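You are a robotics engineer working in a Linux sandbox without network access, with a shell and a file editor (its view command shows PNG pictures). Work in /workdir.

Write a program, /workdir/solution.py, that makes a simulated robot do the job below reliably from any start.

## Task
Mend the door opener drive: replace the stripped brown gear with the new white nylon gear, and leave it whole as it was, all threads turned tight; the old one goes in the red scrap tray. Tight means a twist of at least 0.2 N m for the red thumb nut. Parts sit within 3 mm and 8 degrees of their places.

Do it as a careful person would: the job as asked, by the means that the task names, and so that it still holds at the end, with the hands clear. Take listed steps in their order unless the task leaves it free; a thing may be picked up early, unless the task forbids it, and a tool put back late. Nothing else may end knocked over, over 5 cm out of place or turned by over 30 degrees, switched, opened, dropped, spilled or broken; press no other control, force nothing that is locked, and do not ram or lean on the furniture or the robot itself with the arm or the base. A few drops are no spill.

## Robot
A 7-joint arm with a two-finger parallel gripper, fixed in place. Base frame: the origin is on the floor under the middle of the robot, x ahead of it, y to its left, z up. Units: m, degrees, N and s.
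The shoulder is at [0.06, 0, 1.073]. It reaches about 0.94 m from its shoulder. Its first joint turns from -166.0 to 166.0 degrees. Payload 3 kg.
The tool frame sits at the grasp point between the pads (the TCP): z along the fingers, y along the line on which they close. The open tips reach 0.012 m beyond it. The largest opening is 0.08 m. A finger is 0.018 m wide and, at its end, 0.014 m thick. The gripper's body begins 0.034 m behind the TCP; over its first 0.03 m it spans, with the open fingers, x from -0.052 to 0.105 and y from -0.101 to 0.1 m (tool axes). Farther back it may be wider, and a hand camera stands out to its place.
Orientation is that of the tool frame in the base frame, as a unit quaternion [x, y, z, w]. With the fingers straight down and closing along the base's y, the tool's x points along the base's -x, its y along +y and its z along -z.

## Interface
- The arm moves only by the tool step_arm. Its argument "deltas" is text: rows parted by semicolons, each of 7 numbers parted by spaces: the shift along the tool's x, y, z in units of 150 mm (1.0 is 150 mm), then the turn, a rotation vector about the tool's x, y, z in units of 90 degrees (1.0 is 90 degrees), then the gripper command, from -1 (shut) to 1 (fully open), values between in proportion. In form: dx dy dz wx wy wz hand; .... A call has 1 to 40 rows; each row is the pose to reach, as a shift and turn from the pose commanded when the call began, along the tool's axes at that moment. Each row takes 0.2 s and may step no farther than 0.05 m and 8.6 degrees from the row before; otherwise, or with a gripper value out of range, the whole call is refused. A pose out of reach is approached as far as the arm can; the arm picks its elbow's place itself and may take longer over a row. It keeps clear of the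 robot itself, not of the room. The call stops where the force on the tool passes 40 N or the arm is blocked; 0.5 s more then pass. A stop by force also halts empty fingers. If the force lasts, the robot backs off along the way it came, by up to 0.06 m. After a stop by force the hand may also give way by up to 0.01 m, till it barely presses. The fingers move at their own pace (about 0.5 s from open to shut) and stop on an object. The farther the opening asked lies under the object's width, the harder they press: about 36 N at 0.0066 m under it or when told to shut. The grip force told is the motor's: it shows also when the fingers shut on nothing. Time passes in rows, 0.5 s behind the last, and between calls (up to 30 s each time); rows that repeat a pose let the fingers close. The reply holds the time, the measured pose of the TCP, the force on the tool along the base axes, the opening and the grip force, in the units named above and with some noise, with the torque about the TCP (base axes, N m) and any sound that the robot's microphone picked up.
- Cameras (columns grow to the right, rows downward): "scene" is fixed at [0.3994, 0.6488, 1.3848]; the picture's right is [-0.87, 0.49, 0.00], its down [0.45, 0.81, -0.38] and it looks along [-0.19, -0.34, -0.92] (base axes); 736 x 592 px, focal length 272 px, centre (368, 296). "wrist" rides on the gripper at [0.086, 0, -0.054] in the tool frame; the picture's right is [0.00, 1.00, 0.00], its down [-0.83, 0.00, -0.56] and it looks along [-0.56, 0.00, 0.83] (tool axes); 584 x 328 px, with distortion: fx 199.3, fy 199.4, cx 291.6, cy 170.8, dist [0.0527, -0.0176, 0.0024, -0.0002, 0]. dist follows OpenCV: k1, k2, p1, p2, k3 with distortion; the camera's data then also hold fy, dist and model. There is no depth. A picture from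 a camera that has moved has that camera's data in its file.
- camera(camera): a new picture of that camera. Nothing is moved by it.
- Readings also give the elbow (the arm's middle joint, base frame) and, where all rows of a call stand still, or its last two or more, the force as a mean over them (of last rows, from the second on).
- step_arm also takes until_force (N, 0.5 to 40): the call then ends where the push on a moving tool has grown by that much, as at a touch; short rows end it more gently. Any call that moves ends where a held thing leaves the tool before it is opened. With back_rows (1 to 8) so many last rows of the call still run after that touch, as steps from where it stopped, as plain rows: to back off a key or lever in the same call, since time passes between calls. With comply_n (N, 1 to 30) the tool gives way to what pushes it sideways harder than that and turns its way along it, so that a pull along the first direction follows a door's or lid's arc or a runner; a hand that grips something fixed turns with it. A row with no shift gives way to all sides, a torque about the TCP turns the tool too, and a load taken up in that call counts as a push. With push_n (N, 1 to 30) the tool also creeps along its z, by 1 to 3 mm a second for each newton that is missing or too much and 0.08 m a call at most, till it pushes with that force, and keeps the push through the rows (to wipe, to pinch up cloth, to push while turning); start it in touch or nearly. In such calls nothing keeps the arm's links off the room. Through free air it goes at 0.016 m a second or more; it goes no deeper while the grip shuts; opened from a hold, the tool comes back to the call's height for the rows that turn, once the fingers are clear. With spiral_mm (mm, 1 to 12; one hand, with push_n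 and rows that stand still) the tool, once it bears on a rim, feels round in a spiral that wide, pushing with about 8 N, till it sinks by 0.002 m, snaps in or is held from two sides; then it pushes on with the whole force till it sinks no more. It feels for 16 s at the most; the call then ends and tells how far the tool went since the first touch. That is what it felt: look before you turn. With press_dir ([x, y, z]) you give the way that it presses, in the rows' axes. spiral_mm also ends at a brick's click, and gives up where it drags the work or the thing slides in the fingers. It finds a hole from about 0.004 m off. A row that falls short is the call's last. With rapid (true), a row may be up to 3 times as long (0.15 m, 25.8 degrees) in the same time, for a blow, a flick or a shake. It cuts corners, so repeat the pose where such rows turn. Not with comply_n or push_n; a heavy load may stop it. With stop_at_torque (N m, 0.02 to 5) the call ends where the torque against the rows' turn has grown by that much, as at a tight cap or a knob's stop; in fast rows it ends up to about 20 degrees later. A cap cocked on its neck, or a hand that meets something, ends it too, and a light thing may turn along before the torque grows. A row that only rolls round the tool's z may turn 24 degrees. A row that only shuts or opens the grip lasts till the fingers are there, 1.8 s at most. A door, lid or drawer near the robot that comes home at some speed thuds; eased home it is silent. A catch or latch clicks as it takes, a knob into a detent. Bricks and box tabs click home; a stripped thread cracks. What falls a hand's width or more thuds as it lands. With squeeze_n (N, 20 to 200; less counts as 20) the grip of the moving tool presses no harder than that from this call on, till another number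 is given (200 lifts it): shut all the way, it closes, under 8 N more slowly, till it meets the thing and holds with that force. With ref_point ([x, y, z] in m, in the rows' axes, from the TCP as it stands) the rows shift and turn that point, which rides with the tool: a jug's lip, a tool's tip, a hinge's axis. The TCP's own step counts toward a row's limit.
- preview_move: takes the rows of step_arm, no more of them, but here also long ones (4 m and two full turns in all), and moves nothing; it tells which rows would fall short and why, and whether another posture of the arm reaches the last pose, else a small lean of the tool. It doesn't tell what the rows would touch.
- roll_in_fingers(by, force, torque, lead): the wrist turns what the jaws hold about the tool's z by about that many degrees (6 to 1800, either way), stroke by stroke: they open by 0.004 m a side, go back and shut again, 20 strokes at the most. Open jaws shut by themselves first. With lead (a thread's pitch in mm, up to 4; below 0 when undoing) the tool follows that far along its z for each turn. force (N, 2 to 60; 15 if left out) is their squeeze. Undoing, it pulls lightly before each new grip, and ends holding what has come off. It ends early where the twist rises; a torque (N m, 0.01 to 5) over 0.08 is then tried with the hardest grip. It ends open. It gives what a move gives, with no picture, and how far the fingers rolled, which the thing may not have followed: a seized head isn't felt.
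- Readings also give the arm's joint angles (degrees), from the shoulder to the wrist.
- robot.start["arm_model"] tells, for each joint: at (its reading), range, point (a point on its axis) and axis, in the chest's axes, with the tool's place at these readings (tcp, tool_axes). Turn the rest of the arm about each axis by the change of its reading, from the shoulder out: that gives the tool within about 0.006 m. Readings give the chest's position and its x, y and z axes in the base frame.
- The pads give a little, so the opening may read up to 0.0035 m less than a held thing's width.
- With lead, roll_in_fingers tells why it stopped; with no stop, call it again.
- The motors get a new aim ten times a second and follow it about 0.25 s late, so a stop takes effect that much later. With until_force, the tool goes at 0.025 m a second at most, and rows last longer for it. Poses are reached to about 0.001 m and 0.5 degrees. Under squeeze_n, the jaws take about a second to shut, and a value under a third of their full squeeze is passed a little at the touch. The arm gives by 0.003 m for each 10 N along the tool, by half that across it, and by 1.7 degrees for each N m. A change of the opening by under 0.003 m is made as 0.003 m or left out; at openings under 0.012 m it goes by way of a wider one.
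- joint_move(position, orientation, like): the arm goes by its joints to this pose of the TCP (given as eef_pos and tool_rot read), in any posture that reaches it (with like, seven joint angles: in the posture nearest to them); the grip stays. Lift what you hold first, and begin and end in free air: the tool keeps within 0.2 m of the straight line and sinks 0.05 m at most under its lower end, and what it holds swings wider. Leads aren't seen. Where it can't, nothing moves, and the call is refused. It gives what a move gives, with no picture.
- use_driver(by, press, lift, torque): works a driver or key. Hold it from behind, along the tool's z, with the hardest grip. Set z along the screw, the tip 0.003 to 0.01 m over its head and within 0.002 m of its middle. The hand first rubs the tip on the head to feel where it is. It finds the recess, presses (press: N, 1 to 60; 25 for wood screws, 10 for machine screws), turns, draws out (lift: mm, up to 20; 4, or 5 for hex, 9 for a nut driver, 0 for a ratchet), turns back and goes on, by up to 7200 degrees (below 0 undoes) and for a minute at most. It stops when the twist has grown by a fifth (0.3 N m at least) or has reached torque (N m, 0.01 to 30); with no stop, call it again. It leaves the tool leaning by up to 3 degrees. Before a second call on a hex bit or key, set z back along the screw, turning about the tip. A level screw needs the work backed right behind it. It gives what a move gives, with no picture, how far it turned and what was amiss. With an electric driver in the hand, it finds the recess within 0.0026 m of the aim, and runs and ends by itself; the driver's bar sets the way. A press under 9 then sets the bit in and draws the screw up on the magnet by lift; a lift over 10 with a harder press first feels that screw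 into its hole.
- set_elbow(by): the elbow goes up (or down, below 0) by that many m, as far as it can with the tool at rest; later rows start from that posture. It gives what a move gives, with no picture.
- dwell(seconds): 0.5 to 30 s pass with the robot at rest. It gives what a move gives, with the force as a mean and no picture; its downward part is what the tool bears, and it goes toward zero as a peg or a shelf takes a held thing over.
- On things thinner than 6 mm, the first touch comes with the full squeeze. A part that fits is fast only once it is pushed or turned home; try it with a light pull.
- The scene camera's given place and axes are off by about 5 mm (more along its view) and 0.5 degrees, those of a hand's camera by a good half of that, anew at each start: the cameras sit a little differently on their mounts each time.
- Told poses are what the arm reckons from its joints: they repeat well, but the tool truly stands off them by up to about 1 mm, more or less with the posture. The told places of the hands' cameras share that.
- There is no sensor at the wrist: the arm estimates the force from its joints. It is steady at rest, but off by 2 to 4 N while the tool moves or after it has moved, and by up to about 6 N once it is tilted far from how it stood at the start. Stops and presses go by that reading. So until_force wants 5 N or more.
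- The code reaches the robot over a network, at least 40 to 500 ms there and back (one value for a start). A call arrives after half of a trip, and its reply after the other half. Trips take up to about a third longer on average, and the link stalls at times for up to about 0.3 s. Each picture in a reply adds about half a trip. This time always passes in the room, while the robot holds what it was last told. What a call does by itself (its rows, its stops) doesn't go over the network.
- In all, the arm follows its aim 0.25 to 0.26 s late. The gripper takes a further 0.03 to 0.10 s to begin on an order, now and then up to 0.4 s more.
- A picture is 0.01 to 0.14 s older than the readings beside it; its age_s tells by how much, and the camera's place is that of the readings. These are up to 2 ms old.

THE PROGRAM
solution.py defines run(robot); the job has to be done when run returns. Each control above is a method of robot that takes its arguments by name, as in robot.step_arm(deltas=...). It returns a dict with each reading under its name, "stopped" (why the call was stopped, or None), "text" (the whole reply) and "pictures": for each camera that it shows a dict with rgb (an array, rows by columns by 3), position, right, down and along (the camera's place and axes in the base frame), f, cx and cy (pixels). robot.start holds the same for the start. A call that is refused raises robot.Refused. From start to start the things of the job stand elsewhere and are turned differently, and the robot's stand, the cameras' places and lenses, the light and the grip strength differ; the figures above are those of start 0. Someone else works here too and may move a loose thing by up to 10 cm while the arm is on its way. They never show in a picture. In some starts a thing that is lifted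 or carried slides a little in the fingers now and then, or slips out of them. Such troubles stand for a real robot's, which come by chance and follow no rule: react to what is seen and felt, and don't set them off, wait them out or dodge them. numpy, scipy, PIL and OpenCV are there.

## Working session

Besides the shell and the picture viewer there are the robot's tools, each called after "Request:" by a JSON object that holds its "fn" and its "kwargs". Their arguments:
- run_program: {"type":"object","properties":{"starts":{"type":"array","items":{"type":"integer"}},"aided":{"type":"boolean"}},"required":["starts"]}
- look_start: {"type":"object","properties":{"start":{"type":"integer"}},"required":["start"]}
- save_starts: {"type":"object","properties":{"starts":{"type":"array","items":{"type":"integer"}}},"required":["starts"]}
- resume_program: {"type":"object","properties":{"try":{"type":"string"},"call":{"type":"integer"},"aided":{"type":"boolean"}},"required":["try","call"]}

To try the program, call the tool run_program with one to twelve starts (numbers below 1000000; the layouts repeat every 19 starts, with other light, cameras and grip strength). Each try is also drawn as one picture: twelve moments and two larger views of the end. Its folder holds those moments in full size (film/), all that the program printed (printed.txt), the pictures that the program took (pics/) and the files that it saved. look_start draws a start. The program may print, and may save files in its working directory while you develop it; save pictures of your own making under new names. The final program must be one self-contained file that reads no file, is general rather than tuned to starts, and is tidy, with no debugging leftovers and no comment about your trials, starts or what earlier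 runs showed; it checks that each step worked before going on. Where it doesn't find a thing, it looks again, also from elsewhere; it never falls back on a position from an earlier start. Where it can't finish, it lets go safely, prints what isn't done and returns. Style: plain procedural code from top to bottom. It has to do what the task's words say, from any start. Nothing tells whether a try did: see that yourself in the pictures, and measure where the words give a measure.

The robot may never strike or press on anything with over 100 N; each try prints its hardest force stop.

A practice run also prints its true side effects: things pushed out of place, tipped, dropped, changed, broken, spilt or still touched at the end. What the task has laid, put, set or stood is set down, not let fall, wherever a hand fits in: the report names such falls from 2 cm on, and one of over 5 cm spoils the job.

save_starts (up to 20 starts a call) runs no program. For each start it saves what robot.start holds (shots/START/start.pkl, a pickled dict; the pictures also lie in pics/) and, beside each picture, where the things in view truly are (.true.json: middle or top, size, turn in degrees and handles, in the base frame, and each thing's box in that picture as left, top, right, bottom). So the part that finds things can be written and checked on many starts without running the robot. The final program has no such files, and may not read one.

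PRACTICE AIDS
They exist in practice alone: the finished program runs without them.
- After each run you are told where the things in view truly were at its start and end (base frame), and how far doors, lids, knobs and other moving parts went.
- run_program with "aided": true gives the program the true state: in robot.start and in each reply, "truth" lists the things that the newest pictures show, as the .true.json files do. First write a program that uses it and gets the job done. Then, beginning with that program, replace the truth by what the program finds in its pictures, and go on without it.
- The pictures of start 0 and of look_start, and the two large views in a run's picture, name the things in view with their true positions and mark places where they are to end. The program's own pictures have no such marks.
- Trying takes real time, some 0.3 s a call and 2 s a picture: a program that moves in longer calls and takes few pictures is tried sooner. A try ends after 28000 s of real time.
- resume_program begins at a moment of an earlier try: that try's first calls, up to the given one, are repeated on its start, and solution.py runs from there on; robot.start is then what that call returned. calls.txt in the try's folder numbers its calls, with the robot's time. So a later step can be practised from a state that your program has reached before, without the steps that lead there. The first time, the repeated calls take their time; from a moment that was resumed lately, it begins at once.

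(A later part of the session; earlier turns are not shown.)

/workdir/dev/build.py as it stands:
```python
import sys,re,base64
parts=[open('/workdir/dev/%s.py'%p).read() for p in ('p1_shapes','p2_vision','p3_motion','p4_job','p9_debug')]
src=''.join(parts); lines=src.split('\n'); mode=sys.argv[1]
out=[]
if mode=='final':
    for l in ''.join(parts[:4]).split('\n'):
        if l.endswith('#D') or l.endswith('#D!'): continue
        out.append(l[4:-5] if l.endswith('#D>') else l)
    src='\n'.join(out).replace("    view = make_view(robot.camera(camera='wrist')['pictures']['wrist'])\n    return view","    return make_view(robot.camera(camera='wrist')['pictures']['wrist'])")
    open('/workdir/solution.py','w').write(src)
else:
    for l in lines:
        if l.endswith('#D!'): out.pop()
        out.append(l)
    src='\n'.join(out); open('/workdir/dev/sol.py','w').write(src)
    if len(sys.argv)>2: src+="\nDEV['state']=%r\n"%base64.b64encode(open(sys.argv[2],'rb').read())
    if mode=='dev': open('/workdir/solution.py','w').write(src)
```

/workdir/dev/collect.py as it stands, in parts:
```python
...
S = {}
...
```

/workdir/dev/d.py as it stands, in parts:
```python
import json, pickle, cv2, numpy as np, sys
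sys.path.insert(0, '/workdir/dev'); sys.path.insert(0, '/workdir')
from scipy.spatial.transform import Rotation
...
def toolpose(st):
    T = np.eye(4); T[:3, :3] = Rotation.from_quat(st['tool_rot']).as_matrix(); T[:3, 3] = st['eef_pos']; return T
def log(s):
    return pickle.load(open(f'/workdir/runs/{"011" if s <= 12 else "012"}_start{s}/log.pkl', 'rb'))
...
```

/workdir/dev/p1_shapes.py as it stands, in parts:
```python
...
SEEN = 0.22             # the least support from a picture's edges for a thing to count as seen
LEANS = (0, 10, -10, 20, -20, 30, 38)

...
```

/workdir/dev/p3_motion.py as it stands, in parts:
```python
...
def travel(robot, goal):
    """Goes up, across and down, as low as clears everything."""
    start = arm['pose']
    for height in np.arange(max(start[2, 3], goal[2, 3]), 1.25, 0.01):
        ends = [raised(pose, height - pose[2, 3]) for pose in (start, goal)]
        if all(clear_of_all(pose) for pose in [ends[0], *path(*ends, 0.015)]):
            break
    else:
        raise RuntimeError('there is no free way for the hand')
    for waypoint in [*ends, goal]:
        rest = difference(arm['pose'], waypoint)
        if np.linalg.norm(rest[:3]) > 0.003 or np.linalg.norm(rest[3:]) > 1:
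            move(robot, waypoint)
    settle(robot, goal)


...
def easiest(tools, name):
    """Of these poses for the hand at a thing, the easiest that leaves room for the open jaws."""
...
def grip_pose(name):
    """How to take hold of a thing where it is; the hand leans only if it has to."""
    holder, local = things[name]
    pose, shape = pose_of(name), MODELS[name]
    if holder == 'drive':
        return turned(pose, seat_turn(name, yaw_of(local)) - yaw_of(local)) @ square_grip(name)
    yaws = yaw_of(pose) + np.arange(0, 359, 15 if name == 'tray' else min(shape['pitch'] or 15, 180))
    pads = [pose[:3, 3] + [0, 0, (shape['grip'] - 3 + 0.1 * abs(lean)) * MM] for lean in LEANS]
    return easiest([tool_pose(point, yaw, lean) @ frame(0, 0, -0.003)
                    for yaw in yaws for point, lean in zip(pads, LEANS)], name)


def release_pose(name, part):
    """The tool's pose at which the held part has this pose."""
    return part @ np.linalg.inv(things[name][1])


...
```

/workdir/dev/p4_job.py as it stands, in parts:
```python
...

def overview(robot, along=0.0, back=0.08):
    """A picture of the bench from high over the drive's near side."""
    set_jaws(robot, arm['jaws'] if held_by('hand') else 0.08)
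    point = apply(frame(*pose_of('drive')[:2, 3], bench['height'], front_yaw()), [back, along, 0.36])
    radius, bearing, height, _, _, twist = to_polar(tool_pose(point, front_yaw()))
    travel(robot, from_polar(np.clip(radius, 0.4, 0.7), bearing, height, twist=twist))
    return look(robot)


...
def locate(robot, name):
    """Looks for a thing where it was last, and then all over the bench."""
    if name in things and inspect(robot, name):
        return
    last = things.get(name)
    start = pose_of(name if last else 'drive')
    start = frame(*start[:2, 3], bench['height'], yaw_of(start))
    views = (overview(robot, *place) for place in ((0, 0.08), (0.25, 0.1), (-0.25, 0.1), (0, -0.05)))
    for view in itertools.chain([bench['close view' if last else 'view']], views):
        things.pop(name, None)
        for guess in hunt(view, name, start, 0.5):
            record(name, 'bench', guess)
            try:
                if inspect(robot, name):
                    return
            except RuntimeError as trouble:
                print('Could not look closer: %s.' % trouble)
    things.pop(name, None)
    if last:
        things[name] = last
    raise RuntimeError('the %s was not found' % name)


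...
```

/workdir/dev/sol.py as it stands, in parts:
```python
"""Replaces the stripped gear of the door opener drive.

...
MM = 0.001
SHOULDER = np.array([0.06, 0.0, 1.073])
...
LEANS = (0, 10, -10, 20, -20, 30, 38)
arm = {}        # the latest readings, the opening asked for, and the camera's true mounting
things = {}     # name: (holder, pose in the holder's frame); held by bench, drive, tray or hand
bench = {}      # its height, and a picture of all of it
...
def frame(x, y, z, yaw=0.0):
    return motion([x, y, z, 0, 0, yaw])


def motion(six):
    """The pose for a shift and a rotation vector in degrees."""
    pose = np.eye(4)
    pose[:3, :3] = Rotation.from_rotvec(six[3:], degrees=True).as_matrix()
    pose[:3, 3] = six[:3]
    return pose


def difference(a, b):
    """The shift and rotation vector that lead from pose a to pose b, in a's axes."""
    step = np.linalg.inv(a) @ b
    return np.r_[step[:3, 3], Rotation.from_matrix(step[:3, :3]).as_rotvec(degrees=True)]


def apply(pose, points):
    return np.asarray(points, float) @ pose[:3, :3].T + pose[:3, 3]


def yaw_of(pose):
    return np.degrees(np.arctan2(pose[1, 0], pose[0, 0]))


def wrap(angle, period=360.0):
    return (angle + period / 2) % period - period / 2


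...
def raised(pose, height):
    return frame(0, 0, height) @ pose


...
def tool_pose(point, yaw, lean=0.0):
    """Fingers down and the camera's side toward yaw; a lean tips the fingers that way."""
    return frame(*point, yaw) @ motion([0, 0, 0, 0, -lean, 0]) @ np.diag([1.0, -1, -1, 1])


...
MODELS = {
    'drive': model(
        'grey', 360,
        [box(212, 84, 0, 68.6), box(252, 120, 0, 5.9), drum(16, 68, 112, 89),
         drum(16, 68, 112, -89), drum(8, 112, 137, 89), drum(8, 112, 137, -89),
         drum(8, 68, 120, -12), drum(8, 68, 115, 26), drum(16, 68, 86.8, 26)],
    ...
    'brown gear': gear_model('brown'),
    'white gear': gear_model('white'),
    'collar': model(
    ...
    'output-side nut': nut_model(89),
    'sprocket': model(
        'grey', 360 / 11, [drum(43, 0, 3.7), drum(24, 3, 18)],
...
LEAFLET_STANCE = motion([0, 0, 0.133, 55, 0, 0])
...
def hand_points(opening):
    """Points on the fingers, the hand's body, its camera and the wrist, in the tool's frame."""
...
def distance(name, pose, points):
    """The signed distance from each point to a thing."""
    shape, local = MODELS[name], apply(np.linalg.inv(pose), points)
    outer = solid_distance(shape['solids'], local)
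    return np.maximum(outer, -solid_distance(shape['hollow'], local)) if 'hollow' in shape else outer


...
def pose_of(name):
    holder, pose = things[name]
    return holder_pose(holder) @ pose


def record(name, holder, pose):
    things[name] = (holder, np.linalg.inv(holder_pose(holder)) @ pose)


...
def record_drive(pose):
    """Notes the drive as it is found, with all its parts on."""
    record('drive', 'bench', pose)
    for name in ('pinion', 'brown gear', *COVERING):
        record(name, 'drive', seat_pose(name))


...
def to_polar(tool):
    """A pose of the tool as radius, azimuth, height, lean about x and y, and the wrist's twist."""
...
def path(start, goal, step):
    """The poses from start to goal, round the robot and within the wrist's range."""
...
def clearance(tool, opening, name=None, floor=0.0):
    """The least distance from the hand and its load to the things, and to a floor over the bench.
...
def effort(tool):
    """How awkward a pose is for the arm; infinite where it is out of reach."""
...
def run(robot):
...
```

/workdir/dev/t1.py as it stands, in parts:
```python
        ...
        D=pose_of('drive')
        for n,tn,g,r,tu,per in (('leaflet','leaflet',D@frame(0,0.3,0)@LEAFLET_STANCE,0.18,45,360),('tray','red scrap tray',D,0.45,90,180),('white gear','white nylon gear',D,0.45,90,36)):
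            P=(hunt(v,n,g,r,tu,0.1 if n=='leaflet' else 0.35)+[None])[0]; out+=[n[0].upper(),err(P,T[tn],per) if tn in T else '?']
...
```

```bash
cd /workdir; cat > dev/fake.py <<'E'
import sys,time; sys.path.insert(0,'/workdir/dev')
from d import *; import sol as S
from sol import *
import os; os.chdir('/tmp')
class R:
    class Refused(Exception): pass
    def __init__(s,L): s.L=L; s.P=toolpose(L[0]['state']); s.o=0.08; s.t=0; s.start=s.rep(); s.n=0; s.minc=1
    def rep(s,st=None): return dict(eef_pos=s.P[:3,3].copy(),tool_rot=Rotation.from_matrix(s.P[:3,:3]).as_quat(),opening=s.o,stopped=st,t=s.t,ft_force=0,torque=0,text='t: 0')
    def step_arm(s,deltas,**k):
        rows=np.array([[float(x) for x in r.split()] for r in deltas.split(';')]); assert len(rows)<=40
        prev=np.eye(4)
        for r in rows:
            M=motion(np.r_[r[:3]*.15,r[3:6]*90]); d=difference(prev,M); prev=M
            assert np.linalg.norm(d[:3])<=0.05 and np.linalg.norm(d[3:])<=8.6,d
            if S.effort(s.P@M)==np.inf: print('UNREACH',to_polar(s.P@M))
        s.P=s.P@M; s.t+=0.5+0.2*len(rows); s.o=(r[6]+1)*0.04; s.n+=1
        if s.o<0.001: s.o=MODELS[cur[0]]['width']*MM
        return s.rep()
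    def roll_in_fingers(s,by,**k):
        s.o=0.027 if by<0 else 0.042; return s.rep('x')
    def camera(s,camera):
        s.t+=0.3; return dict(pictures=dict(wrist=s.L[1]['pic']))
cur=[None]; real_bring=S.bring; real_feel=S.feel
def bring(robot,name,holder):
    cur[0]=name; t0=time.time(); real_bring(robot,name,holder)
    if holder!='drive': l=np.linalg.inv(pose_of('drive'))@pose_of(name); out.append('%s(%d,%d,%d)'%(name[:8],l[0,3]*1e3,l[1,3]*1e3,yaw_of(l)))
S.bring=bring
def feel(robot,goal,force,step=0.002):
    return real_feel(robot,raised(goal,{6:0.006,8:0.003*(step==0.002),30:0.012}[force]),force,step)
S.feel=feel
S.debug=lambda *a:None; S.checkpoint=lambda *a:None; S.finish=lambda:None
for s in map(int,sys.argv[1:]):
    L=log(s); T={t['name']:t for l in L for t in l['truth']}; out=[]
    P=lambda n: frame(*T[n]['centre'][:2],.74,T[n]['yaw'])
    S.spot_drive=lambda v: record_drive(P('door opener drive')) or True
    S.track=lambda v,n,g,*a,**k:(g,0.6 if n!='sprocket' or abs(wrap(yaw_of(pose_of('drive'))-T['door opener drive']['yaw']))<90 else 0)
    S.refine=lambda v,e,p,*a,**k:p
    S.align_camera=lambda v:0
    S.hunt=lambda v,n,*a:[{'leaflet':lambda:P('leaflet')@LEAFLET_STANCE,'tray':lambda:P('red scrap tray'),'white gear':lambda:P('white nylon gear')}[n]()]
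    r=R(L); t0=time.time(); run(r); print(s,'t %.0f calls %d cpu %.0f'%(r.t,r.n,time.time()-t0),*out,flush=True)
E
python3 dev/fake.py 1 2 3
```

```text
The drive is mended and the old gear is in the scrap tray.
1 t 371 calls 233 cpu 3 sprocket(29,-117,-89) motor-si(-97,-114,-90) output-s(180,-13,0) bridge(-3,-190,0) output g(114,-118,-89) collar(-150,-103,-150) brown ge(-227,19,-30)
The drive is mended and the old gear is in the scrap tray.
2 t 376 calls 234 cpu 3 sprocket(50,-113,-89) motor-si(-66,-109,-90) output-s(175,-53,0) bridge(9,-182,0) output g(164,-137,-89) collar(-29,110,89) brown ge(-225,-80,-42)
UNREACH [ 0.76 44.65  1.1   0.   -0.   -0.84]
UNREACH [ 0.76 44.65  1.1   0.   -0.   -0.84]
The drive is mended and the old gear is in the scrap tray.
3 t 376 calls 236 cpu 3 sprocket(50,-113,-89) motor-si(-178,-63,179) output-s(177,-32,0) bridge(0,-171,-29) output g(-156,-141,-89) collar(113,-120,-60) brown ge(-249,31,-56)
```

```bash
cd /workdir; python3 - <<'E'
s=open('dev/p3_motion.py').read()
s=s.replace("""    for height in np.arange(max(start[2, 3], goal[2, 3]), 1.25, 0.01):
        ends = [raised(pose, height - pose[2, 3]) for pose in (start, goal)]""","""    for height in np.arange(min(start[2, 3], goal[2, 3]), 1.25, 0.01):
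        ends = [raised(pose, max(height - pose[2, 3], 0)) for pose in (start, goal)]""")
open('dev/p3_motion.py','w').write(s)
s=open('dev/p4_job.py').read()
s=s.replace("back=0.08","back=0.11").replace("((0, 0.08),","((0, 0.11),")
open('dev/p4_job.py','w').write(s)
E
python3 dev/build.py lib; python3 dev/fake.py 3 4 5 6 7 8 9 10 | grep -v mended > /tmp/a & python3 dev/fake.py 11 12 13 14 15 16 17 18 19 | grep -v mended >/tmp/b; wait; cat /tmp/a /tmp/b | cut -c1-230; python3 dev/build.py dev
```

```text
3 t 362 calls 225 cpu 5 sprocket(50,-113,-89) motor-si(-178,-63,-179) output-s(177,-32,0) bridge(0,-171,-29) output g(-156,-141,-90) collar(113,-120,-60) brown ge(-249,31,-56)
4 t 355 calls 218 cpu 4 sprocket(34,-111,-89) motor-si(-106,-109,-89) output-s(174,-6,0) bridge(6,-182,0) output g(27,125,90) collar(-40,-116,-89) brown ge(-274,-86,-68)
5 t 354 calls 222 cpu 4 sprocket(35,-115,-89) motor-si(-81,-108,-89) output-s(180,-4,0) bridge(6,-190,0) output g(131,-122,-90) collar(-133,-121,-119) brown ge(-229,33,-61)
6 t 354 calls 223 cpu 4 sprocket(45,-111,-89) motor-si(-104,-108,-89) output-s(169,-75,-30) bridge(-9,-182,0) output g(170,-171,-90) collar(-29,-110,-89) brown ge(-250,-46,-44)
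7 t 359 calls 223 cpu 4 sprocket(18,-112,-89) motor-si(-181,-47,-150) output-s(178,-28,0) bridge(-43,-174,-29) output g(109,-119,-90) collar(-181,-109,-89) brown ge(-319,-5,-42)
8 t 358 calls 227 cpu 4 sprocket(26,-114,-89) motor-si(-102,-110,-90) output-s(173,-18,0) bridge(-27,-185,0) output g(-180,-89,-119) collar(191,-69,-59) brown ge(-278,-3,-63)
9 t 363 calls 225 cpu 5 sprocket(17,-112,-89) motor-si(-176,-57,-149) output-s(178,-30,0) bridge(-50,-173,-29) output g(-38,117,90) collar(92,-119,-90) brown ge(-273,8,-53)
10 t 363 calls 223 cpu 4 sprocket(23,-118,-89) motor-si(-180,1,-179) output-s(130,-104,-60) bridge(-23,-179,-29) output g(-166,-105,0) collar(74,-154,-60) brown ge(-282,-62,-57)
11 t 353 calls 223 cpu 4 sprocket(52,-112,-89) motor-si(-86,-108,-89) output-s(175,-50,0) bridge(12,-182,0) output g(167,-134,-89) collar(-22,-114,-89) brown ge(-257,-28,-48)
12 t 360 calls 225 cpu 4 sprocket(45,-111,-89) motor-si(-175,-53,179) output-s(160,-87,-59) bridge(-21,-173,-29) output g(116,-167,-89) collar(-158,-104,-120) brown ge(-218,49,-63)
13 t 386 calls 240 cpu 5 sprocket(32,-112,-89) motor-si(-75,-111,-89) output-s(174,-9,0) bridge(3,-183,0) output g(170,-96,-60) collar(-142,-103,-120) brown ge(-274,26,-57)
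14 t 355 calls 221 cpu 4 sprocket(31,-116,-89) motor-si(-127,-106,-119) output-s(180,-10,0) bridge(0,-190,0) output g(42,127,90) collar(-53,-116,-89) brown ge(-251,-106,-36)
15 t 356 calls 223 cpu 4 sprocket(19,-112,-89) motor-si(-88,-111,-90) output-s(174,-47,0) bridge(47,-183,0) output g(-163,-106,-119) collar(94,-117,-90) brown ge(-236,6,-47)
Could not look closer: the hand cannot get at the white gear.
Could not look closer: the hand cannot get at the white gear.
Could not look closer: the hand cannot get at the white gear.
Could not look closer: the hand cannot get at the white gear.
Could not look closer: the hand cannot get at the white gear.
Stopped: the white gear was not found.
Not done: sprocket to the bench, motor-side nut to the bench, output-side nut to the bench, bridge to the bench, output gear to the bench, collar to the bench, brown gear to the tray, white gear to the drive, collar to the drive, 
16 t 23 calls 13 cpu 0
17 t 365 calls 224 cpu 4 sprocket(23,-111,-89) motor-si(-174,-12,179) output-s(179,-20,0) bridge(-20,-179,-29) output g(106,-126,-89) collar(-156,-90,-119) brown ge(-311,36,-63)
18 t 373 calls 228 cpu 4 sprocket(35,-115,-89) motor-si(-190,-27,-150) output-s(180,-4,0) bridge(-36,-171,-29) output g(255,-12,-89) collar(-166,-90,-119) brown ge(-237,104,-67)
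19 t 388 calls 237 cpu 4 sprocket(21,-119,-89) motor-si(-84,-109,-90) output-s(180,-5,0) bridge(-16,-190,0) output g(127,-128,-89) collar(-147,-104,-120) brown ge(-265,-28,-65)
```

```bash
cd /workdir; cat > /tmp/t.py <<'E'
import sys,time; sys.path.insert(0,'/workdir/dev')
from d import *; import sol as S
from sol import *
for s in (16,13,19):
    L=log(s); T={t['name']:t for l in L for t in l['truth']}
    P=lambda n: frame(*T[n]['centre'][:2],.74,T[n]['yaw'])
    bench['height']=.74; things.clear(); arm['pose']=np.eye(4); record_drive(P('door opener drive')); record('leaflet','bench',P('leaflet')@LEAFLET_STANCE); record('white gear','bench',P('white nylon gear'))
    for n in ('leaflet','white gear'): print(n,difference(pose_of('drive'),P({'leaflet':'leaflet','white gear':'white nylon gear'}[n]))*([1000]*3+[1]*3))
    pose=pose_of('white gear'); print('r',np.linalg.norm((pose[:3,3]-SHOULDER)[:2]))
    for yaw in yaw_of(pose)+np.arange(0,359,36):
        for lean in LEANS:
            t=tool_pose(pose[:3,3]+[0,0,.025+.0001*abs(lean)],yaw,lean)@frame(0,0,-.003)
            if effort(t)<1e9:
                pts=apply(t,hand_points(0.044))
                print(round(to_polar(t)[5]),lean,round(effort(t)),round(clearance(t,0.044,'white gear')*1000),[(o,round(1000*distance(o,pose_of(o),pts).min())) for o in ('drive','leaflet')])
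E
python3 /tmp/t.py
```

```text
leaflet [-104.81  227.47    0.      0.      0.    -13.  ]
white gear [203.33 163.65   0.     0.     0.   172.  ]
r 0.8649190713587023
167 30 68 2 [('drive', 61), ('leaflet', 2)]
167 38 66 -1 [('drive', 34), ('leaflet', -1)]
leaflet [-42.62 222.95   0.     0.     0.     8.  ]
white gear [287.12 112.72   0.     0.     0.    25.  ]
r 0.8571814277036105
140 38 74 11 [('drive', 56), ('leaflet', 11)]
176 30 60 34 [('drive', 68), ('leaflet', 47)]
176 38 66 26 [('drive', 62), ('leaflet', 49)]
leaflet [-58.88 259.97   0.     0.     0.   -10.  ]
white gear [230.23 108.33   0.     0.     0.    38.  ]
r 0.880429440670858
177 38 80 6 [('drive', 6), ('leaflet', 37)]
```

```bash
cd /workdir; python3 - <<'E'
s=open('dev/p3_motion.py').read()
a=s.index("    yaws = yaw_of(pose) + np.arange(0, 359, 15 if"); b=s.index('def release_pose')
s=s[:a]+'''    tools = []
    for lean in LEANS:
        spacing = 6 if lean or name == 'tray' else min(shape['pitch'] or 15, 180)
        pads = pose[:3, 3] + [0, 0, (shape['grip'] - 3 + 0.1 * abs(lean)) * MM]
        tools += [tool_pose(pads, yaw_of(pose) + yaw, lean) @ frame(0, 0, -0.003)
                  for yaw in np.arange(0, 359, 180 if name == 'bridge' else spacing)]
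    return easiest(tools, name)


'''+s[b:]
s=s.replace("else min(shape['pitch'] or 15, 180)","else shape['pitch'] or 15")
open('dev/p3_motion.py','w').write(s)
s=open('dev/p1_shapes.py').read()
s=s.replace("LEANS = (0, 10, -10, 20, -20, 30, 38)","LEANS = (0, 10, -10, 20, -20, 26, 32, 38)")
open('dev/p1_shapes.py','w').write(s)
E
python3 dev/build.py lib; python3 dev/fake.py 16 19 | cut -c1-230; python3 dev/build.py dev
```

```text
The drive is mended and the old gear is in the scrap tray.
16 t 386 calls 236 cpu 5 sprocket(17,-115,-89) motor-si(-102,-113,-90) output-s(174,0,0) bridge(-7,-187,0) output g(138,-118,-90) collar(-146,-156,0) brown ge(-224,-68,-52)
The drive is mended and the old gear is in the scrap tray.
19 t 386 calls 237 cpu 5 sprocket(21,-119,-89) motor-si(-84,-109,-89) output-s(180,-5,0) bridge(-16,-190,0) output g(127,-128,-89) collar(-147,-104,-120) brown ge(-265,-28,-65)
```

Request:
{"fn": "run_program", "kwargs": {"starts": [1,2], "aided": true}}

```text
start 1: the program ran to its end; ended at 1739 s after 776 calls; force stops 1, the hardest at 40 N; side effects: opener bridge is still touched; picture: runs/013_start1/film.png
truly, at the start (base frame, m): white nylon gear middle [0.787, 0.256, 0.754], turned -5.0 degrees; output gear middle [0.599, 0.374, 0.854], turned -44.0 degrees; gear bridge middle [0.58, 0.392, 0.858], turned -44.0 degrees; red thumb nut middle [0.515, 0.453, 0.873], turned -44.0 degrees; red thumb nut middle [0.644, 0.33, 0.873], turned -44.0 degrees; drive sprocket middle [0.599, 0.374, 0.879], turned -44.0 degrees; stripped brown gear middle [0.571, 0.4, 0.826], turned -44.0 degrees; scrap tray top [0.444, 0.55, 0.744], turned -45.0 degrees
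truly, at the end (base frame, m): white nylon gear middle [0.57, 0.398, 0.826], turned -1.0 degrees; output gear middle [0.597, 0.372, 0.854], turned -45.0 degrees; gear bridge middle [0.579, 0.39, 0.859], turned -45.0 degrees; red thumb nut middle [0.428, 0.376, 0.749], turned -140.0 degrees; drive sprocket middle [0.52, 0.287, 0.749], turned -35.0 degrees; stripped brown gear middle [0.431, 0.564, 0.758], turned -54.0 degrees; scrap tray top [0.444, 0.55, 0.744], turned -45.0 degrees; door opener drive middle [0.579, 0.39, 0.809], turned -45.0 degrees; leaflet middle [0.736, 0.568, 0.873], turned -49.0 degrees; red scrap tray middle [0.444, 0.55, 0.755], turned -45.0 degrees
truly, parts that move: motor pinion turns from 0 (shut) to 360 (open) degrees: 0 at the start, -18.2 to 0 on the way, -18.2 at the end
  [1693 #771]    reply (10, {'until_force': 8}) z 877.8 F [-1.0, -0.3, -0.3] T [-0.04, -0.1, -0.11] open 35.8 ['stops so far: 1, the hardest at 40 N', "stopped in row 4: the force on the tool changed by as much as was asked; the commanded pose now lies on the row's line, as far along as the tool got"]
  [1693 #771] slide on bridge high by 13.65 off [-2.34  0.19]
  [1700 #772]    reply (5, {'push_n': 8, 'spiral_mm': 3}) z 875.8 F [1.6, 0.9, -1.3] T [0.02, 0.16, 0.01] open 35.8 ['mean force: [-1.36, 0.4, 7.46]', 'the tool went since the first touch: [-0.0002, -0.0008, -0.0017]', 'stops so far: 1, the hardest at 40 N', 'stopped in row 5: it sank and bears again, or is held from two sides; the commanded pose is now the measured one']
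  [1702 #773]    reply (9, {'until_force': 8}) z 875.7 F [1.2, 0.5, -0.7] T [-0.03, 0.19, -0.01] open 35.8 ['stops so far: 1, the hardest at 40 N', "stopped in row 4: the force on the tool changed by as much as was asked; the commanded pose now lies on the row's line, as far along as the tool got"]
  [1702 #773] slide on bridge high by 11.55 off [-2.44 -0.41]
  [1719 #774]    reply (5, {'push_n': 8, 'spiral_mm': 3}) z 871.8 F [4.8, 4.2, 8.1] T [-0.03, 0.1, -0.01] open 35.8 ['mean force: [-0.71, 0.86, 5.4]', 'the tool went since the first touch: [0.0001, -0.0004, -0.0043]', 'stops so far: 1, the hardest at 40 N']
  [1720 #775]    reply (7, {'until_force': 8}) z 869.7 F [0.0, 1.7, -1.8] T [-0.12, -0.07, -0.01] open 35.8 ['stops so far: 1, the hardest at 40 N', "stopped in row 4: the force on the tool changed by as much as was asked; the commanded pose now lies on the row's line, as far along as the tool got"]
  [1720 #775] slide on bridge high by 5.55 off [-2.24 -1.01]
  [1738 #776]    reply (5, {'push_n': 8, 'spiral_mm': 3}) z 865.6 F [1.4, 1.3, 2.9] T [0.13, 0.34, 0.0] open 35.8 ['mean force: [0.02, 1.54, 6.56]', 'the tool went since the first touch: [0.0004, -0.0001, -0.0039]', 'stops so far: 1, the hardest at 40 N']
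  [1739 #777]    reply (4, {'until_force': 8}) z 865.6 F [-0.7, -1.3, 1.5] T [0.24, 0.28, 0.29] open 35.8 ['stops so far: 1, the hardest at 40 N', "stopped in row 4: the force on the tool changed by as much as was asked; the commanded pose now lies on the row's line, as far along as the tool got"]
Trying again: the bridge does not go down to its seat.
Stopped: the bridge could not be brought to the drive.
Not done: bridge to the drive, output-side nut to the drive, motor-side nut to the drive, sprocket to the drive.

start 2: the program ran to its end; ended at 1340 s after 522 calls; force stops 0; side effects: none; picture: runs/013_start2/film.png
truly, at the start (base frame, m): white nylon gear middle [0.61, 0.45, 0.754], turned -168.0 degrees; output gear middle [0.438, 0.538, 0.854], turned -38.0 degrees; gear bridge middle [0.417, 0.554, 0.858], turned -38.0 degrees; red thumb nut middle [0.347, 0.608, 0.873], turned -38.0 degrees; red thumb nut middle [0.488, 0.499, 0.873], turned -38.0 degrees; drive sprocket middle [0.438, 0.538, 0.879], turned -38.0 degrees; stripped brown gear middle [0.408, 0.561, 0.826], turned -38.0 degrees; scrap tray top [0.19, 0.629, 0.744], turned -35.0 degrees; motor pinion middle [0.378, 0.584, 0.819], turned to 0.0 degrees (shut 0.0, open 360.0); door opener drive middle [0.417, 0.554, 0.809], turned -38.0 degrees; red scrap tray middle [0.19, 0.629, 0.755], turned -35.0 degrees
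truly, at the end (base frame, m): white nylon gear middle [0.407, 0.561, 0.826], turned -74.0 degrees; output gear middle [0.437, 0.537, 0.854], turned -38.0 degrees; gear bridge middle [0.417, 0.554, 0.858], turned -38.0 degrees; red thumb nut middle [0.347, 0.608, 0.873], turned -137.0 degrees; red thumb nut middle [0.487, 0.499, 0.873], turned -120.0 degrees; drive sprocket middle [0.438, 0.537, 0.879], turned -38.0 degrees; stripped brown gear middle [0.191, 0.63, 0.758], turned -43.0 degrees; scrap tray top [0.19, 0.629, 0.744], turned -35.0 degrees; motor pinion middle [0.378, 0.584, 0.819], turned to 0.0 degrees (shut 0.0, open 360.0); door opener drive middle [0.417, 0.553, 0.809], turned -38.0 degrees; red scrap tray middle [0.19, 0.629, 0.755], turned -35.0 degrees
truly, parts that move: motor pinion turns from 0 (shut) to 360 (open) degrees: 0 at the start, 0 to 0 on the way, 0 at the end
73]    reply None z 881.3 F [1.2, -1.7, 1.7] T [0.17, 0.43, -0.04] open 41.6 ['mean force: [1.38, -1.55, 1.64]', 'fingers rolled: 1010.0', 'strokes: 7']
  [1284 #477]    reply None z 880.1 F [0.3, -0.6, 2.4] T [0.08, 0.32, -0.16] open 42.3 ['mean force: [0.25, -0.46, 2.45]', 'fingers rolled: 164.0', 'strokes: 4', 'stopped: the twist at the wrist rose to the torque asked for']
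  [1285 #478]    reply (1, {}) z 880.1 F [0.4, -0.6, 2.4] T [0.08, 0.32, -0.15] open 42.3 ['mean force: [0.32, -0.54, 2.39]']
  [1292 #484] drive moved [-0.25 -0.2  -0.29  0.    0.    0.16] edges 0.74
  [1292 #484] inspect motor-side nut drive [ 0.    0.   -0.36  0.    0.    0.  ] edges 0.78
  [1292 #484]    truth motor-side nut [ 0.5  0.1 -1.3  0. ] tilt 0 edges 0.78
  [1292 #484] STEP ('sprocket', 'drive') left 1
  [1294 #485]    reply (1, {}) z 948.2 F [0.9, -1.8, 1.6] T [0.24, 0.37, -0.06] open 39.2 ['mean force: [0.92, -1.73, 1.63]']
  [1299 #490] inspect sprocket bench [ 0.04 -0.15  0.11  0.    0.   -0.39] edges 0.49
  [1299 #490]    truth sprocket [ 0.3 -0.4 -0.7  2.6] tilt 0 edges 0.49
  [1307 #496]    reply (10, {'until_force': 8}) z 757.6 F [1.9, -0.1, 2.0] T [0.05, 0.51, -0.18] open 39.2 []
  [1308 #497]    reply (1, {}) z 757.6 F [2.0, 0.0, 2.0] T [0.0, 0.5, -0.18] open 23.2 ['mean force: [1.89, 0.07, 2.02]']
  [1316 #504] in hand sprocket [-0.66  0.07  0.   -0.   -0.01 -1.92] edges 0.47
  [1316 #504] drive moved [-0.22 -0.38  0.1   0.    0.   -0.13] edges 0.73
  [1324 #509]    reply (14, {'until_force': 8}) z 888.8 F [-0.3, -0.5, 2.5] T [-0.01, 0.22, -0.2] open 23.2 ["stopped in row 14: the force on the tool changed by as much as was asked; the commanded pose now lies on the row's line, as far along as the tool got"]
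  [1324 #509] slide on sprocket high by 1.24 off [ 0.12 -0.2 ]
  [1326 #510]    reply (8, {'until_force': 30}) z 887.4 F [-1.7, -6.8, 22.8] T [0.03, 0.27, -0.09] open 23.2 ['heard: snap']
  [1326 #510] pressed, high by -0.16
  [1328 #511]    reply (1, {}) z 886.5 F [1.0, -1.2, 2.8] T [0.08, 0.38, -0.12] open 40.1 ['mean force: [0.9, -1.66, 3.06]']
  [1334 #517] drive moved [-0.04 -0.24  0.04  0.   -0.    0.04] edges 0.72
  [1334 #517] inspect sprocket drive [ 0.    0.02 -0.22  0.    0.   -0.21] edges 0.49
  [1334 #517]    truth sprocket [-0.3  0.2 -1.2 -0.1] tilt 0 edges 0.49
  [1335 #518]    reply (1, {}) z 957.6 F [-0.8, -0.3, 0.6] T [0.17, 0.23, -0.28] open 79.9 ['mean force: [-0.82, -0.3, 0.64]']
The drive is mended and the old gear is in the scrap tray.
```

```bash
cd /workdir; cat > dev/lg.py <<'E'
import sys,re,os
d=sys.argv[1]; f=d+'/log.txt' if os.path.exists(d+'/log.txt') else d+'/printed.txt'
lo,hi=(int(sys.argv[2]),int(sys.argv[3])) if len(sys.argv)>3 else (0,99999); pat=sys.argv[4] if len(sys.argv)>4 else '.'
n=0
for l in open(f):
    m=re.match(r'\s*\[(\d+) #(\d+)\]',l)
    if m: n=int(m.group(2))
    if not lo<=n<=hi: continue
    l=l.replace("the force on the tool changed by as much as was asked; the commanded pose now lies on the row's line, as far along as the tool got",'FORCE')
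    l=re.sub(r"'mean force: [^']*',? ?",'',l); l=re.sub(r"'stops so far[^']*',? ?",'',l)
    if re.search(r'reply \(1, \{\}\).*\[\]$',l) : continue
    l=re.sub(r' +',' ',l).replace('until_force','uf').replace('[ ','[').replace('-0. ','0 ').replace('0. ','0 ').replace("'",'').replace('stopped in row','@')
    if re.search(pat,l): print(l.rstrip()[:260])
E
python3 dev/lg.py runs/013_start2 0 480
```

```text
 [1 #3] drive? [0.42 0.55] edges 0.52
 [8 #9] drive moved [0.03 -0.25 -0.1 0 0 0.14] edges 0.58
 [10 #11] ways [np.float64(0.03036535966568649), np.float64(0.4603430967662993)]
 [10 #11] mount [0.56 0.06 3.71 -0.06 0.02 -0.01] bench 739.07
 [10 #11] truth drive [1.1 -0.2 -0.9 0.4] tilt 0 edges 0.71
 [10 #11] hunt leaflet [0.55 0.86] fill 0.34 edges 0.91
 [10 #11] hunt leaflet [0.76 0.72] fill 0.16 edges 0.10
 [10 #11] truth leaflet [0.5 0.2 132. -0.2] tilt 0 edges 0.91
 [10 #11] hunt tray [0.19 0.63] fill 0.81 edges 0.73
 [18 #16] inspect tray bench [-0.32 1.23 -0.31 0 0 0.75] edges 0.82
 [18 #16] truth tray [1.5 1.1 -1.8 0.5] tilt 0 edges 0.82
 [18 #16] hunt white gear [0.62 0.43] fill 0.88 edges 0.02
 [29 #24] inspect white gear bench [-0.1 4.88 0.14 0 0 13.13] edges 0.63
 [29 #24] truth white gear [0 -0.2 -0.8 -0.5] tilt 0 edges 0.63
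 [29 #24] STEP (sprocket, bench) left 14
 [39 #31] drive moved [-0.23 -0.17 0.06 0 0 0 ] edges 0.73
 [39 #31] inspect sprocket drive [0.02 -0.01 -0.13 0 0 0.23] edges 0.42
 [39 #31] truth sprocket [0.4 -0.1 -1.1 0.6] tilt 0 edges 0.42
 [47 #37] reply (10, {uf: 8}) z 887.0 F [2.6, 1.8, 1.0] T [-0.19, 0.49, 0.2] open 40.0 []
 [50 #39] reply (6, {}) z 909.3 F [2.6, -1.2, 0.2] T [0.18, 0.51, -0.19] open 23.2 [heard: pop]
 [63 #46] reply (30, {uf: 6}) z 757.1 F [0.8, -0.6, 2.5] T [-0.12, 0.23, 0.19] open 23.2 ["@ 28: FORCE"]
 [63 #46] set down sprocket True high by -0.13
 [71 #54] inspect sprocket bench [0.26 0.36 0.11 0 0 3.14] edges 0.50
 [71 #54] truth sprocket [0.4 -0.5 -0.8 3. ] tilt 0 edges 0.50
 [71 #54] STEP (motor-side nut, bench) left 13
 [78 #60] drive moved [0.07 0.35 -0.08 0 0 0.01] edges 0.74
 [78 #60] inspect motor-side nut drive [-0.01 0 -0.24 0 0 0 ] edges 0.77
 [78 #60] truth motor-side nut [0.5 0.4 -1.2 0 ] tilt 0 edges 0.77
 [86 #66] reply (11, {uf: 8}) z 878.0 F [1.6, 0.0, 1.5] T [-0.07, 0.31, 0.07] open 43.2 []
 [152 #67] reply None z 880.5 F [1.4, 0.8, 0.7] T [-0.06, 0.17, -0.01] open 41.9 [fingers rolled: -950.0, strokes: 6]
 [229 #72] reply None z 884.6 F [3.3, -0.5, 0.8] T [0.17, 0.53, 0.04] open 41.2 [fingers rolled: -950.0, strokes: 6]
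 [262 #77] reply None z 890.2 F [1.1, -0.2, 0.0] T [0.09, 0.17, -0.08] open 26.6 [fingers rolled: -410.0, strokes: 3, stopped: it has come off its thread and is still held]
 [282 #85] reply (29, {uf: 6}) z 753.5 F [1.5, -0.5, 2.7] T [0.06, 0.33, 0.16] open 26.6 ["@ 28: FORCE"]
 [282 #85] set down motor-side nut True high by -0.57
 [290 #93] inspect motor-side nut bench [-0.16 -0.24 0.2 0 0 0 ] edges 0.82
 [290 #93] truth motor-side nut [0.3 -0.3 -0.7 0 ] tilt 0 edges 0.82
 [290 #93] STEP (output-side nut, bench) left 12
 [294 #97] drive moved [-0.08 -0.61 0.13 0 0 0.03] edges 0.73
 [294 #97] inspect output-side nut drive [-0.01 -0.01 -0.24 0 0 0 ] edges 0.77
 [294 #97] truth output-side nut [0.2 0.4 -1.2 0 ] tilt 0 edges 0.77
 [303 #103] reply (11, {uf: 8}) z 877.3 F [1.6, 0.4, 0.4] T [-0.01, 0.25, 0.17] open 41.6 []
 [378 #104] reply None z 880.6 F [2.7, 0.0, -0.4] T [0.08, 0.51, -0.09] open 41.9 [fingers rolled: -941.0, strokes: 7]
 [453 #109] reply None z 884.4 F [1.1, 0.2, 1.2] T [-0.05, 0.3, -0.22] open 41.2 [fingers rolled: -940.0, strokes: 6]
 [486 #114] reply None z 890.2 F [2.2, -1.9, 1.9] T [0.34, 0.38, -0.29] open 26.8 [fingers rolled: -400.0, strokes: 3, stopped: it has come off its thread and is still held]
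 [503 #121] reply (29, {uf: 6}) z 753.4 F [2.2, -1.1, 3.1] T [0.01, 0.39, 0.06] open 26.6 ["@ 28: FORCE"]
 [503 #121] set down output-side nut True high by -0.67
 [512 #129] inspect output-side nut bench [-0.12 -0.12 -0.11 0 0 0 ] edges 0.80
 [512 #129] truth output-side nut [0.4 0.1 -1. 0 ] tilt 0 edges 0.80
 [512 #129] STEP (bridge, bench) left 11
 [521 #136] drive moved [-0.35 -0.04 0.36 0 0 -0.06] edges 0.75
 [521 #136] inspect bridge drive [0.02 0.02 0.48 0 0 0.01] edges 0.86
 [521 #136] truth bridge [0.4 -0.2 -0.5 0.4] tilt 0 edges 0.86
 [529 #142] reply (10, {uf: 8}) z 864.8 F [0.5, 0.0, 1.6] T [-0.1, 0.06, 0.06] open 51.7 []
 [545 #149] reply (29, {uf: 6}) z 753.1 F [3.2, -2.0, -0.9] T [0.26, 0.34, -0.07] open 35.8 ["@ 28: FORCE"]
 [545 #149] set down bridge True high by 0.68
 [552 #157] inspect bridge bench [-0.23 -0.52 0.5 0 0 -0.01] edges 0.95
 [552 #157] truth bridge [-0.3 0.3 -0.4 0.4] tilt 0 edges 0.95
 [552 #157] STEP (output gear, bench) left 10
 [559 #163] drive moved [0.12 -0.32 0.16 0 0 -0.05] edges 0.63
 [559 #163] inspect output gear drive [0.01 0 0.26 0 0 -0.02] edges 0.41
 [559 #163] truth output gear [-0.2 -0.4 -0.7 0.3] tilt 0 edges 0.41
 [566 #167] reply (13, {uf: 8}) z 865.3 F [0.8, -0.2, 2.0] T [0.24, 0.28, 0.06] open 35.8 []
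Trying again: the output gear is not in the fingers.
Trying again: the output gear is not in the fingers.
Trying again: the output gear is not in the fingers.
Trying again: the output gear is not in the fingers.
Trying again: the output gear is not in the fingers.
 [607 #191] reply (3, {}) z 827.9 F [1.0, 0.8, 1.3] T [-0.11, 0.26, 0.12] open 0.0 [@ 3: the held thing left the tool; the commanded pose is now the measured one]
Trying again: a move was stopped: @ 3: the held thing left the tool; the commanded pose is now the measured one.
 [618 #199] inspect output gear bench [14.31 3.87 0.15 0 0 4.56] edges 0.37
 [618 #199] truth output gear [0.8 -0.6 -0.8 -0.4] tilt 0 edges 0.37
 [618 #199] STEP (collar, bench) left 9
 [623 #204] drive moved [-0.03 0.52 0.18 0 0 -0.07] edges 0.74
 [623 #204] inspect collar drive [0 0 -0.46 0 0 0 ] edges 0.37
 [623 #204] truth collar [0 0.3 -1.1 0 ] tilt 0 edges 0.37
 [631 #210] reply (9, {uf: 8}) z 852.8 F [0.8, 1.6, 3.0] T [-0.19, 0.24, -0.06] open 34.0 []
 [649 #219] reply (29, {uf: 6}) z 752.7 F [0.9, -0.3, 3.2] T [0.05, 0.17, -0.04] open 16.9 ["@ 28: FORCE"]
 [649 #219] set down collar True high by -0.36
 [657 #227] inspect collar bench [-0.06 -0.25 -0.09 0 0 0 ] edges 0.68
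 [657 #227] truth collar [0.2 -0.2 -1. 0 ] tilt 0 edges 0.68
 [657 #227] STEP (brown gear, tray) left 8
 [663 #233] inspect tray bench [-0.09 -0.02 -0.08 0 0 0.06] edges 0.82
 [663 #233] truth tray [1.4 1.2 -1.9 0.6] tilt 0 edges 0.82
 [669 #238] drive moved [-0.1 0.11 0.24 0 0 -0.05] edges 0.76
 [669 #238] inspect brown gear drive [-0.01 0 -0.07 0 0 0.26] edges 0.38
 [669 #238] truth brown gear [0 0.4 -1. 0.5] tilt 0 edges 0.38
 [677 #244] reply (10, {uf: 8}) z 839.3 F [2.8, -1.9, 1.9] T [0.25, 0.4, 0.12] open 43.9 []
 [690 #253] tray [-2.6 0.36 -0.89 0 0 -0.12] edges 0.85
 [696 #254] reply (29, {uf: 6}) z 771.0 F [1.2, 0.1, 2.2] T [-0.01, 0.22, 0.04] open 27.5 ["@ 28: FORCE"]
 [696 #254] set down brown gear True high by 0.62
 [703 #261] inspect brown gear tray [0.11 -0.15 -0.22 0 0 -0.04] edges 0.43
 [703 #261] truth brown gear [0.1 0.7 -1.2 -0.1] tilt 0 edges 0.43
 [703 #261] STEP (white gear, drive) left 7
 [711 #267] drive moved [0.46 0 0.2 0 0 0.16] edges 0.64
 [711 #267] inspect pinion drive [-0.04 0.01 0.17 0 0 -0.27] edges 0.53
 [718 #273] inspect white gear bench [0.65 -0.18 -0.1 0 0 0.19] edges 0.60
 [718 #273] truth white gear [0.5 -0.7 -0.9 -0.3] tilt 0 edges 0.60
 [726 #279] reply (10, {uf: 8}) z 767.7 F [1.1, 0.4, 1.7] T [-0.01, 0.38, 0.05] open 43.6 []
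 [739 #288] in hand white gear [1.01 0.12 -0.01 0 0 -0.09] edges 0.51
 [739 #288] drive moved [-0.35 0.14 0.27 0 0 -0.11] edges 0.72
 [746 #293] reply (30, {uf: 8}) z 886.3 F [1.0, -2.5, -1.0] T [0.09, 0.19, -0.02] open 27.5 ["@ 7: FORCE"]
 [746 #293] slide on white gear high by 47.22 off [0.1 -0.19]
 [750 #294] reply (21, {push_n: 5}) z 863.4 F [1.2, -0.9, 0.8] T [0.02, 0.17, -0.04] open 27.5 []
 [754 #295] reply (15, {uf: 8}) z 839.6 F [1.6, 0.1, 2.4] T [0.12, 0.29, -0.17] open 27.5 ["@ 15: FORCE"]
 [754 #295] slide on white gear high by 0.52 off [-0.1 -0.09]
 [761 #302] drive moved [-0.1 -0.22 0.27 0 0 -0.07] edges 0.72
 [761 #302] inspect white gear drive [-0.01 -0.05 0.5 0 0 -0.18] edges 0.56
 [761 #302] truth white gear [-0.1 0.4 -0.4 0.1] tilt 0 edges 0.56
 [761 #302] STEP (collar, drive) left 6
 [769 #309] inspect collar bench [-0.09 -0.14 -0.12 0 0 0 ] edges 0.67
 [769 #309] truth collar [0.1 -0.1 -1.1 0 ] tilt 0 edges 0.67
 [777 #315] reply (9, {uf: 8}) z 752.3 F [2.2, -1.1, 2.1] T [0.06, 0.3, 0.05] open 33.7 []
 [787 #323] in hand collar [-0.85 0.08 0 0 0 0 ] edges 0.71
 [787 #323] drive moved [0.01 -0.04 0.43 0 0 0.13] edges 0.73
 [795 #328] reply (16, {uf: 8}) z 852.4 F [0.8, -1.3, 5.3] T [-0.08, 0.11, 0.02] open 16.9 []
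 [795 #328] slide on collar high by -0.47 off [-0.42 0.75]
 [802 #335] drive moved [0.04 0.18 0.18 0 0 -0.04] edges 0.73
 [802 #335] inspect collar drive [0 -0.01 0.86 0 0 0 ] edges 0.52
 [802 #335] truth collar [0.1 0.4 0.2 0 ] tilt 0 edges 0.52
 [802 #335] STEP (output gear, drive) left 5
 [809 #341] inspect output gear bench [0.11 0.09 0.19 0 0 0.09] edges 0.40
 [809 #341] truth output gear [0.8 -0.7 -0.6 -0.3] tilt 0 edges 0.40
 [818 #347] reply (14, {uf: 8}) z 778.4 F [1.0, 1.3, 1.7] T [-0.3, 0.34, 0.02] open 36.9 []
 [831 #356] in hand output gear [0.26 0.1 0 0 0 -0.53] edges 0.50
 [831 #356] drive moved [-0.03 -0.29 0.2 0 0 -0.04] edges 0.61
 [840 #361] reply (21, {uf: 8}) z 865.1 F [2.1, 2.1, 7.9] T [-0.07, 0.42, 0.09] open 17.3 []
 [840 #361] slide on output gear high by 0.03 off [-0.17 0.18]
 [845 #366] drive moved [0.1 -0.52 0.26 0 0 0.11] edges 0.60
 [845 #366] inspect output gear drive [0 -0.03 0.23 0 0 -0.16] edges 0.40
 [845 #366] truth output gear [-0.3 -0.5 -0.7 0.2] tilt 0 edges 0.40
 [845 #366] STEP (bridge, drive) left 4
 [852 #372] inspect bridge bench [0.05 0.14 0.26 0 0 0 ] edges 0.94
 [852 #372] truth bridge [-0.2 0.3 -0.2 0.4] tilt 0 edges 0.94
 [860 #378] reply (10, {uf: 8}) z 753.4 F [0.1, 0.3, 1.3] T [0.03, 0.12, -0.02] open 52.4 []
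 [871 #387] in hand bridge [0.21 0.13 0 0 0 0.33] edges 0.76
 [871 #387] drive moved [0 0 0 0 0 0.] edges 0.00
 [875 #389] reply (21, {uf: 8}) z 886.0 F [-0.3, -3.1, -1.7] T [0.1, -0.09, -0.05] open 35.8 ["@ 10: FORCE"]
 [875 #389] slide on bridge high by 21.63 off [0.89 0.18]
 [878 #390] reply (5, {push_n: 8, spiral_mm: 3}) z 878.6 F [2.0, 2.0, -1.6] T [-0.09, 0.43, -0.06] open 35.8 [the tool went since the first touch: [0.0002, -0.0002, -0.007], @ 5: it sank and bears again, or is held from two sides; the commanded pose is now the
 [880 #391] reply (10, {uf: 8}) z 877.0 F [0.2, -1.0, -3.2] T [0.01, 0.18, 0.08] open 35.8 ["@ 4: FORCE"]
 [880 #391] slide on bridge high by 12.63 off [1.09 -0.02]
 [884 #392] reply (5, {push_n: 8, spiral_mm: 3}) z 869.6 F [1.5, -0.7, -3.3] T [0.26, 0.14, -0.05] open 35.8 [the tool went since the first touch: [-0.0002, -0.0004, -0.0067], @ 5: it sank and bears again, or is held from two sides; the commanded pose is now t
 [885 #393] reply (6, {uf: 8}) z 868.2 F [0.8, -1.3, -4.8] T [0.28, 0.32, -0.04] open 35.8 ["@ 5: FORCE"]
 [885 #393] slide on bridge high by 3.83 off [1.29 -0.02]
 [893 #394] reply (5, {push_n: 8, spiral_mm: 3}) z 865.2 F [0.6, -2.2, -1.9] T [0.17, 0.03, -0.2] open 35.8 [the tool went since the first touch: [-0.0003, -0.0001, -0.0025], @ 5: it sank and bears again, or is held from two sides; the commanded pose is now th
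 [895 #395] reply (3, {uf: 8}) z 865.2 F [0.9, -1.7, 0.2] T [0.27, 0.19, 0.03] open 35.8 ["@ 3: FORCE"]
 [895 #395] slide on bridge high by 0.83 off [1.09 0.38]
 [901 #402] drive moved [-0.19 0.78 0.23 0 0 -0.33] edges 0.74
 [901 #402] inspect bridge drive [0.02 0.04 0.36 0 0 -0.03] edges 0.85
 [901 #402] truth bridge [0.5 0.1 -0.6 0 ] tilt 0 edges 0.85
 [901 #402] STEP (output-side nut, drive) left 3
 [909 #409] inspect output-side nut bench [-0.08 0.16 -0.02 0 0 0 ] edges 0.80
 [909 #409] truth output-side nut [0.5 0.3 -1.1 0 ] tilt 0 edges 0.80
 [918 #415] reply (11, {uf: 8}) z 753.9 F [2.2, -0.1, 1.4] T [-0.1, 0.39, -0.12] open 41.8 []
 [929 #424] in hand output-side nut [0.4 0.09 0 0 0 0 ] edges 0.79
 [929 #424] drive moved [0.46 -0.44 0.36 0 0 0.13] edges 0.69
 [936 #429] reply (13, {uf: 8}) z 885.6 F [1.5, -0.8, 0.8] T [0.08, 0.21, 0.13] open 26.6 ["@ 8: FORCE"]
 [936 #429] slide on output-side nut high by 7.53 off [0.1 -0.04]
 [997 #430] reply None z 882.3 F [1.4, -0.7, 1.2] T [0.06, 0.35, -0.15] open 41.8 [fingers rolled: 1030.0, strokes: 7]
 [1066 #434] reply None z 880.1 F [0.5, -1.3, 0.0] T [0.1, 0.12, -0.08] open 41.2 [fingers rolled: 1030.0, strokes: 7]
 [1088 #438] reply None z 879.5 F [0.0, 0.5, -0.9] T [0.04, 0.23, -0.07] open 42.3 [fingers rolled: 86.0, strokes: 3, stopped: the twist at the wrist rose to the torque asked for]
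 [1096 #445] drive moved [0.02 -0.37 0.12 0 0 -0.13] edges 0.72
 [1096 #445] inspect output-side nut drive [0 -0.01 0.34 0 0 0 ] edges 0.78
 [1096 #445] truth output-side nut [0.5 -0.6 -0.6 0 ] tilt 0 edges 0.78
 [1096 #445] STEP (motor-side nut, drive) left 2
 [1102 #450] inspect motor-side nut bench [-0.12 0.19 0.11 0 0 0 ] edges 0.81
 [1102 #450] truth motor-side nut [0.5 -0.3 -0.6 0 ] tilt 0 edges 0.81
 [1110 #456] reply (11, {uf: 8}) z 754.2 F [1.7, 0.1, 2.2] T [0.15, 0.49, -0.09] open 42.3 []
 [1120 #465] in hand motor-side nut [0.24 0.13 0 0 0 0 ] edges 0.78
 [1120 #465] drive moved [0.43 0.69 0.04 0 0 0 ] edges 0.72
 [1125 #468] reply (13, {uf: 8}) z 885.8 F [2.1, 0.3, 1.8] T [-0.02, 0.37, -0.09] open 26.5 ["@ 8: FORCE"]
 [1125 #468] slide on motor-side nut high by 7.73 off [-0.62 0.06]
 [1186 #469] reply None z 883.6 F [1.2, 0.6, 1.2] T [0.06, 0.3, -0.07] open 41.2 [fingers rolled: 1010.0, strokes: 7]
 [1254 #473] reply None z 881.3 F [1.2, -1.7, 1.7] T [0.17, 0.43, -0.04] open 41.6 [fingers rolled: 1010.0, strokes: 7]
 [1284 #477] reply None z 880.1 F [0.3, -0.6, 2.4] T [0.08, 0.32, -0.16] open 42.3 [fingers rolled: 164.0, strokes: 4, stopped: the twist at the wrist rose to the torque asked for]
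```

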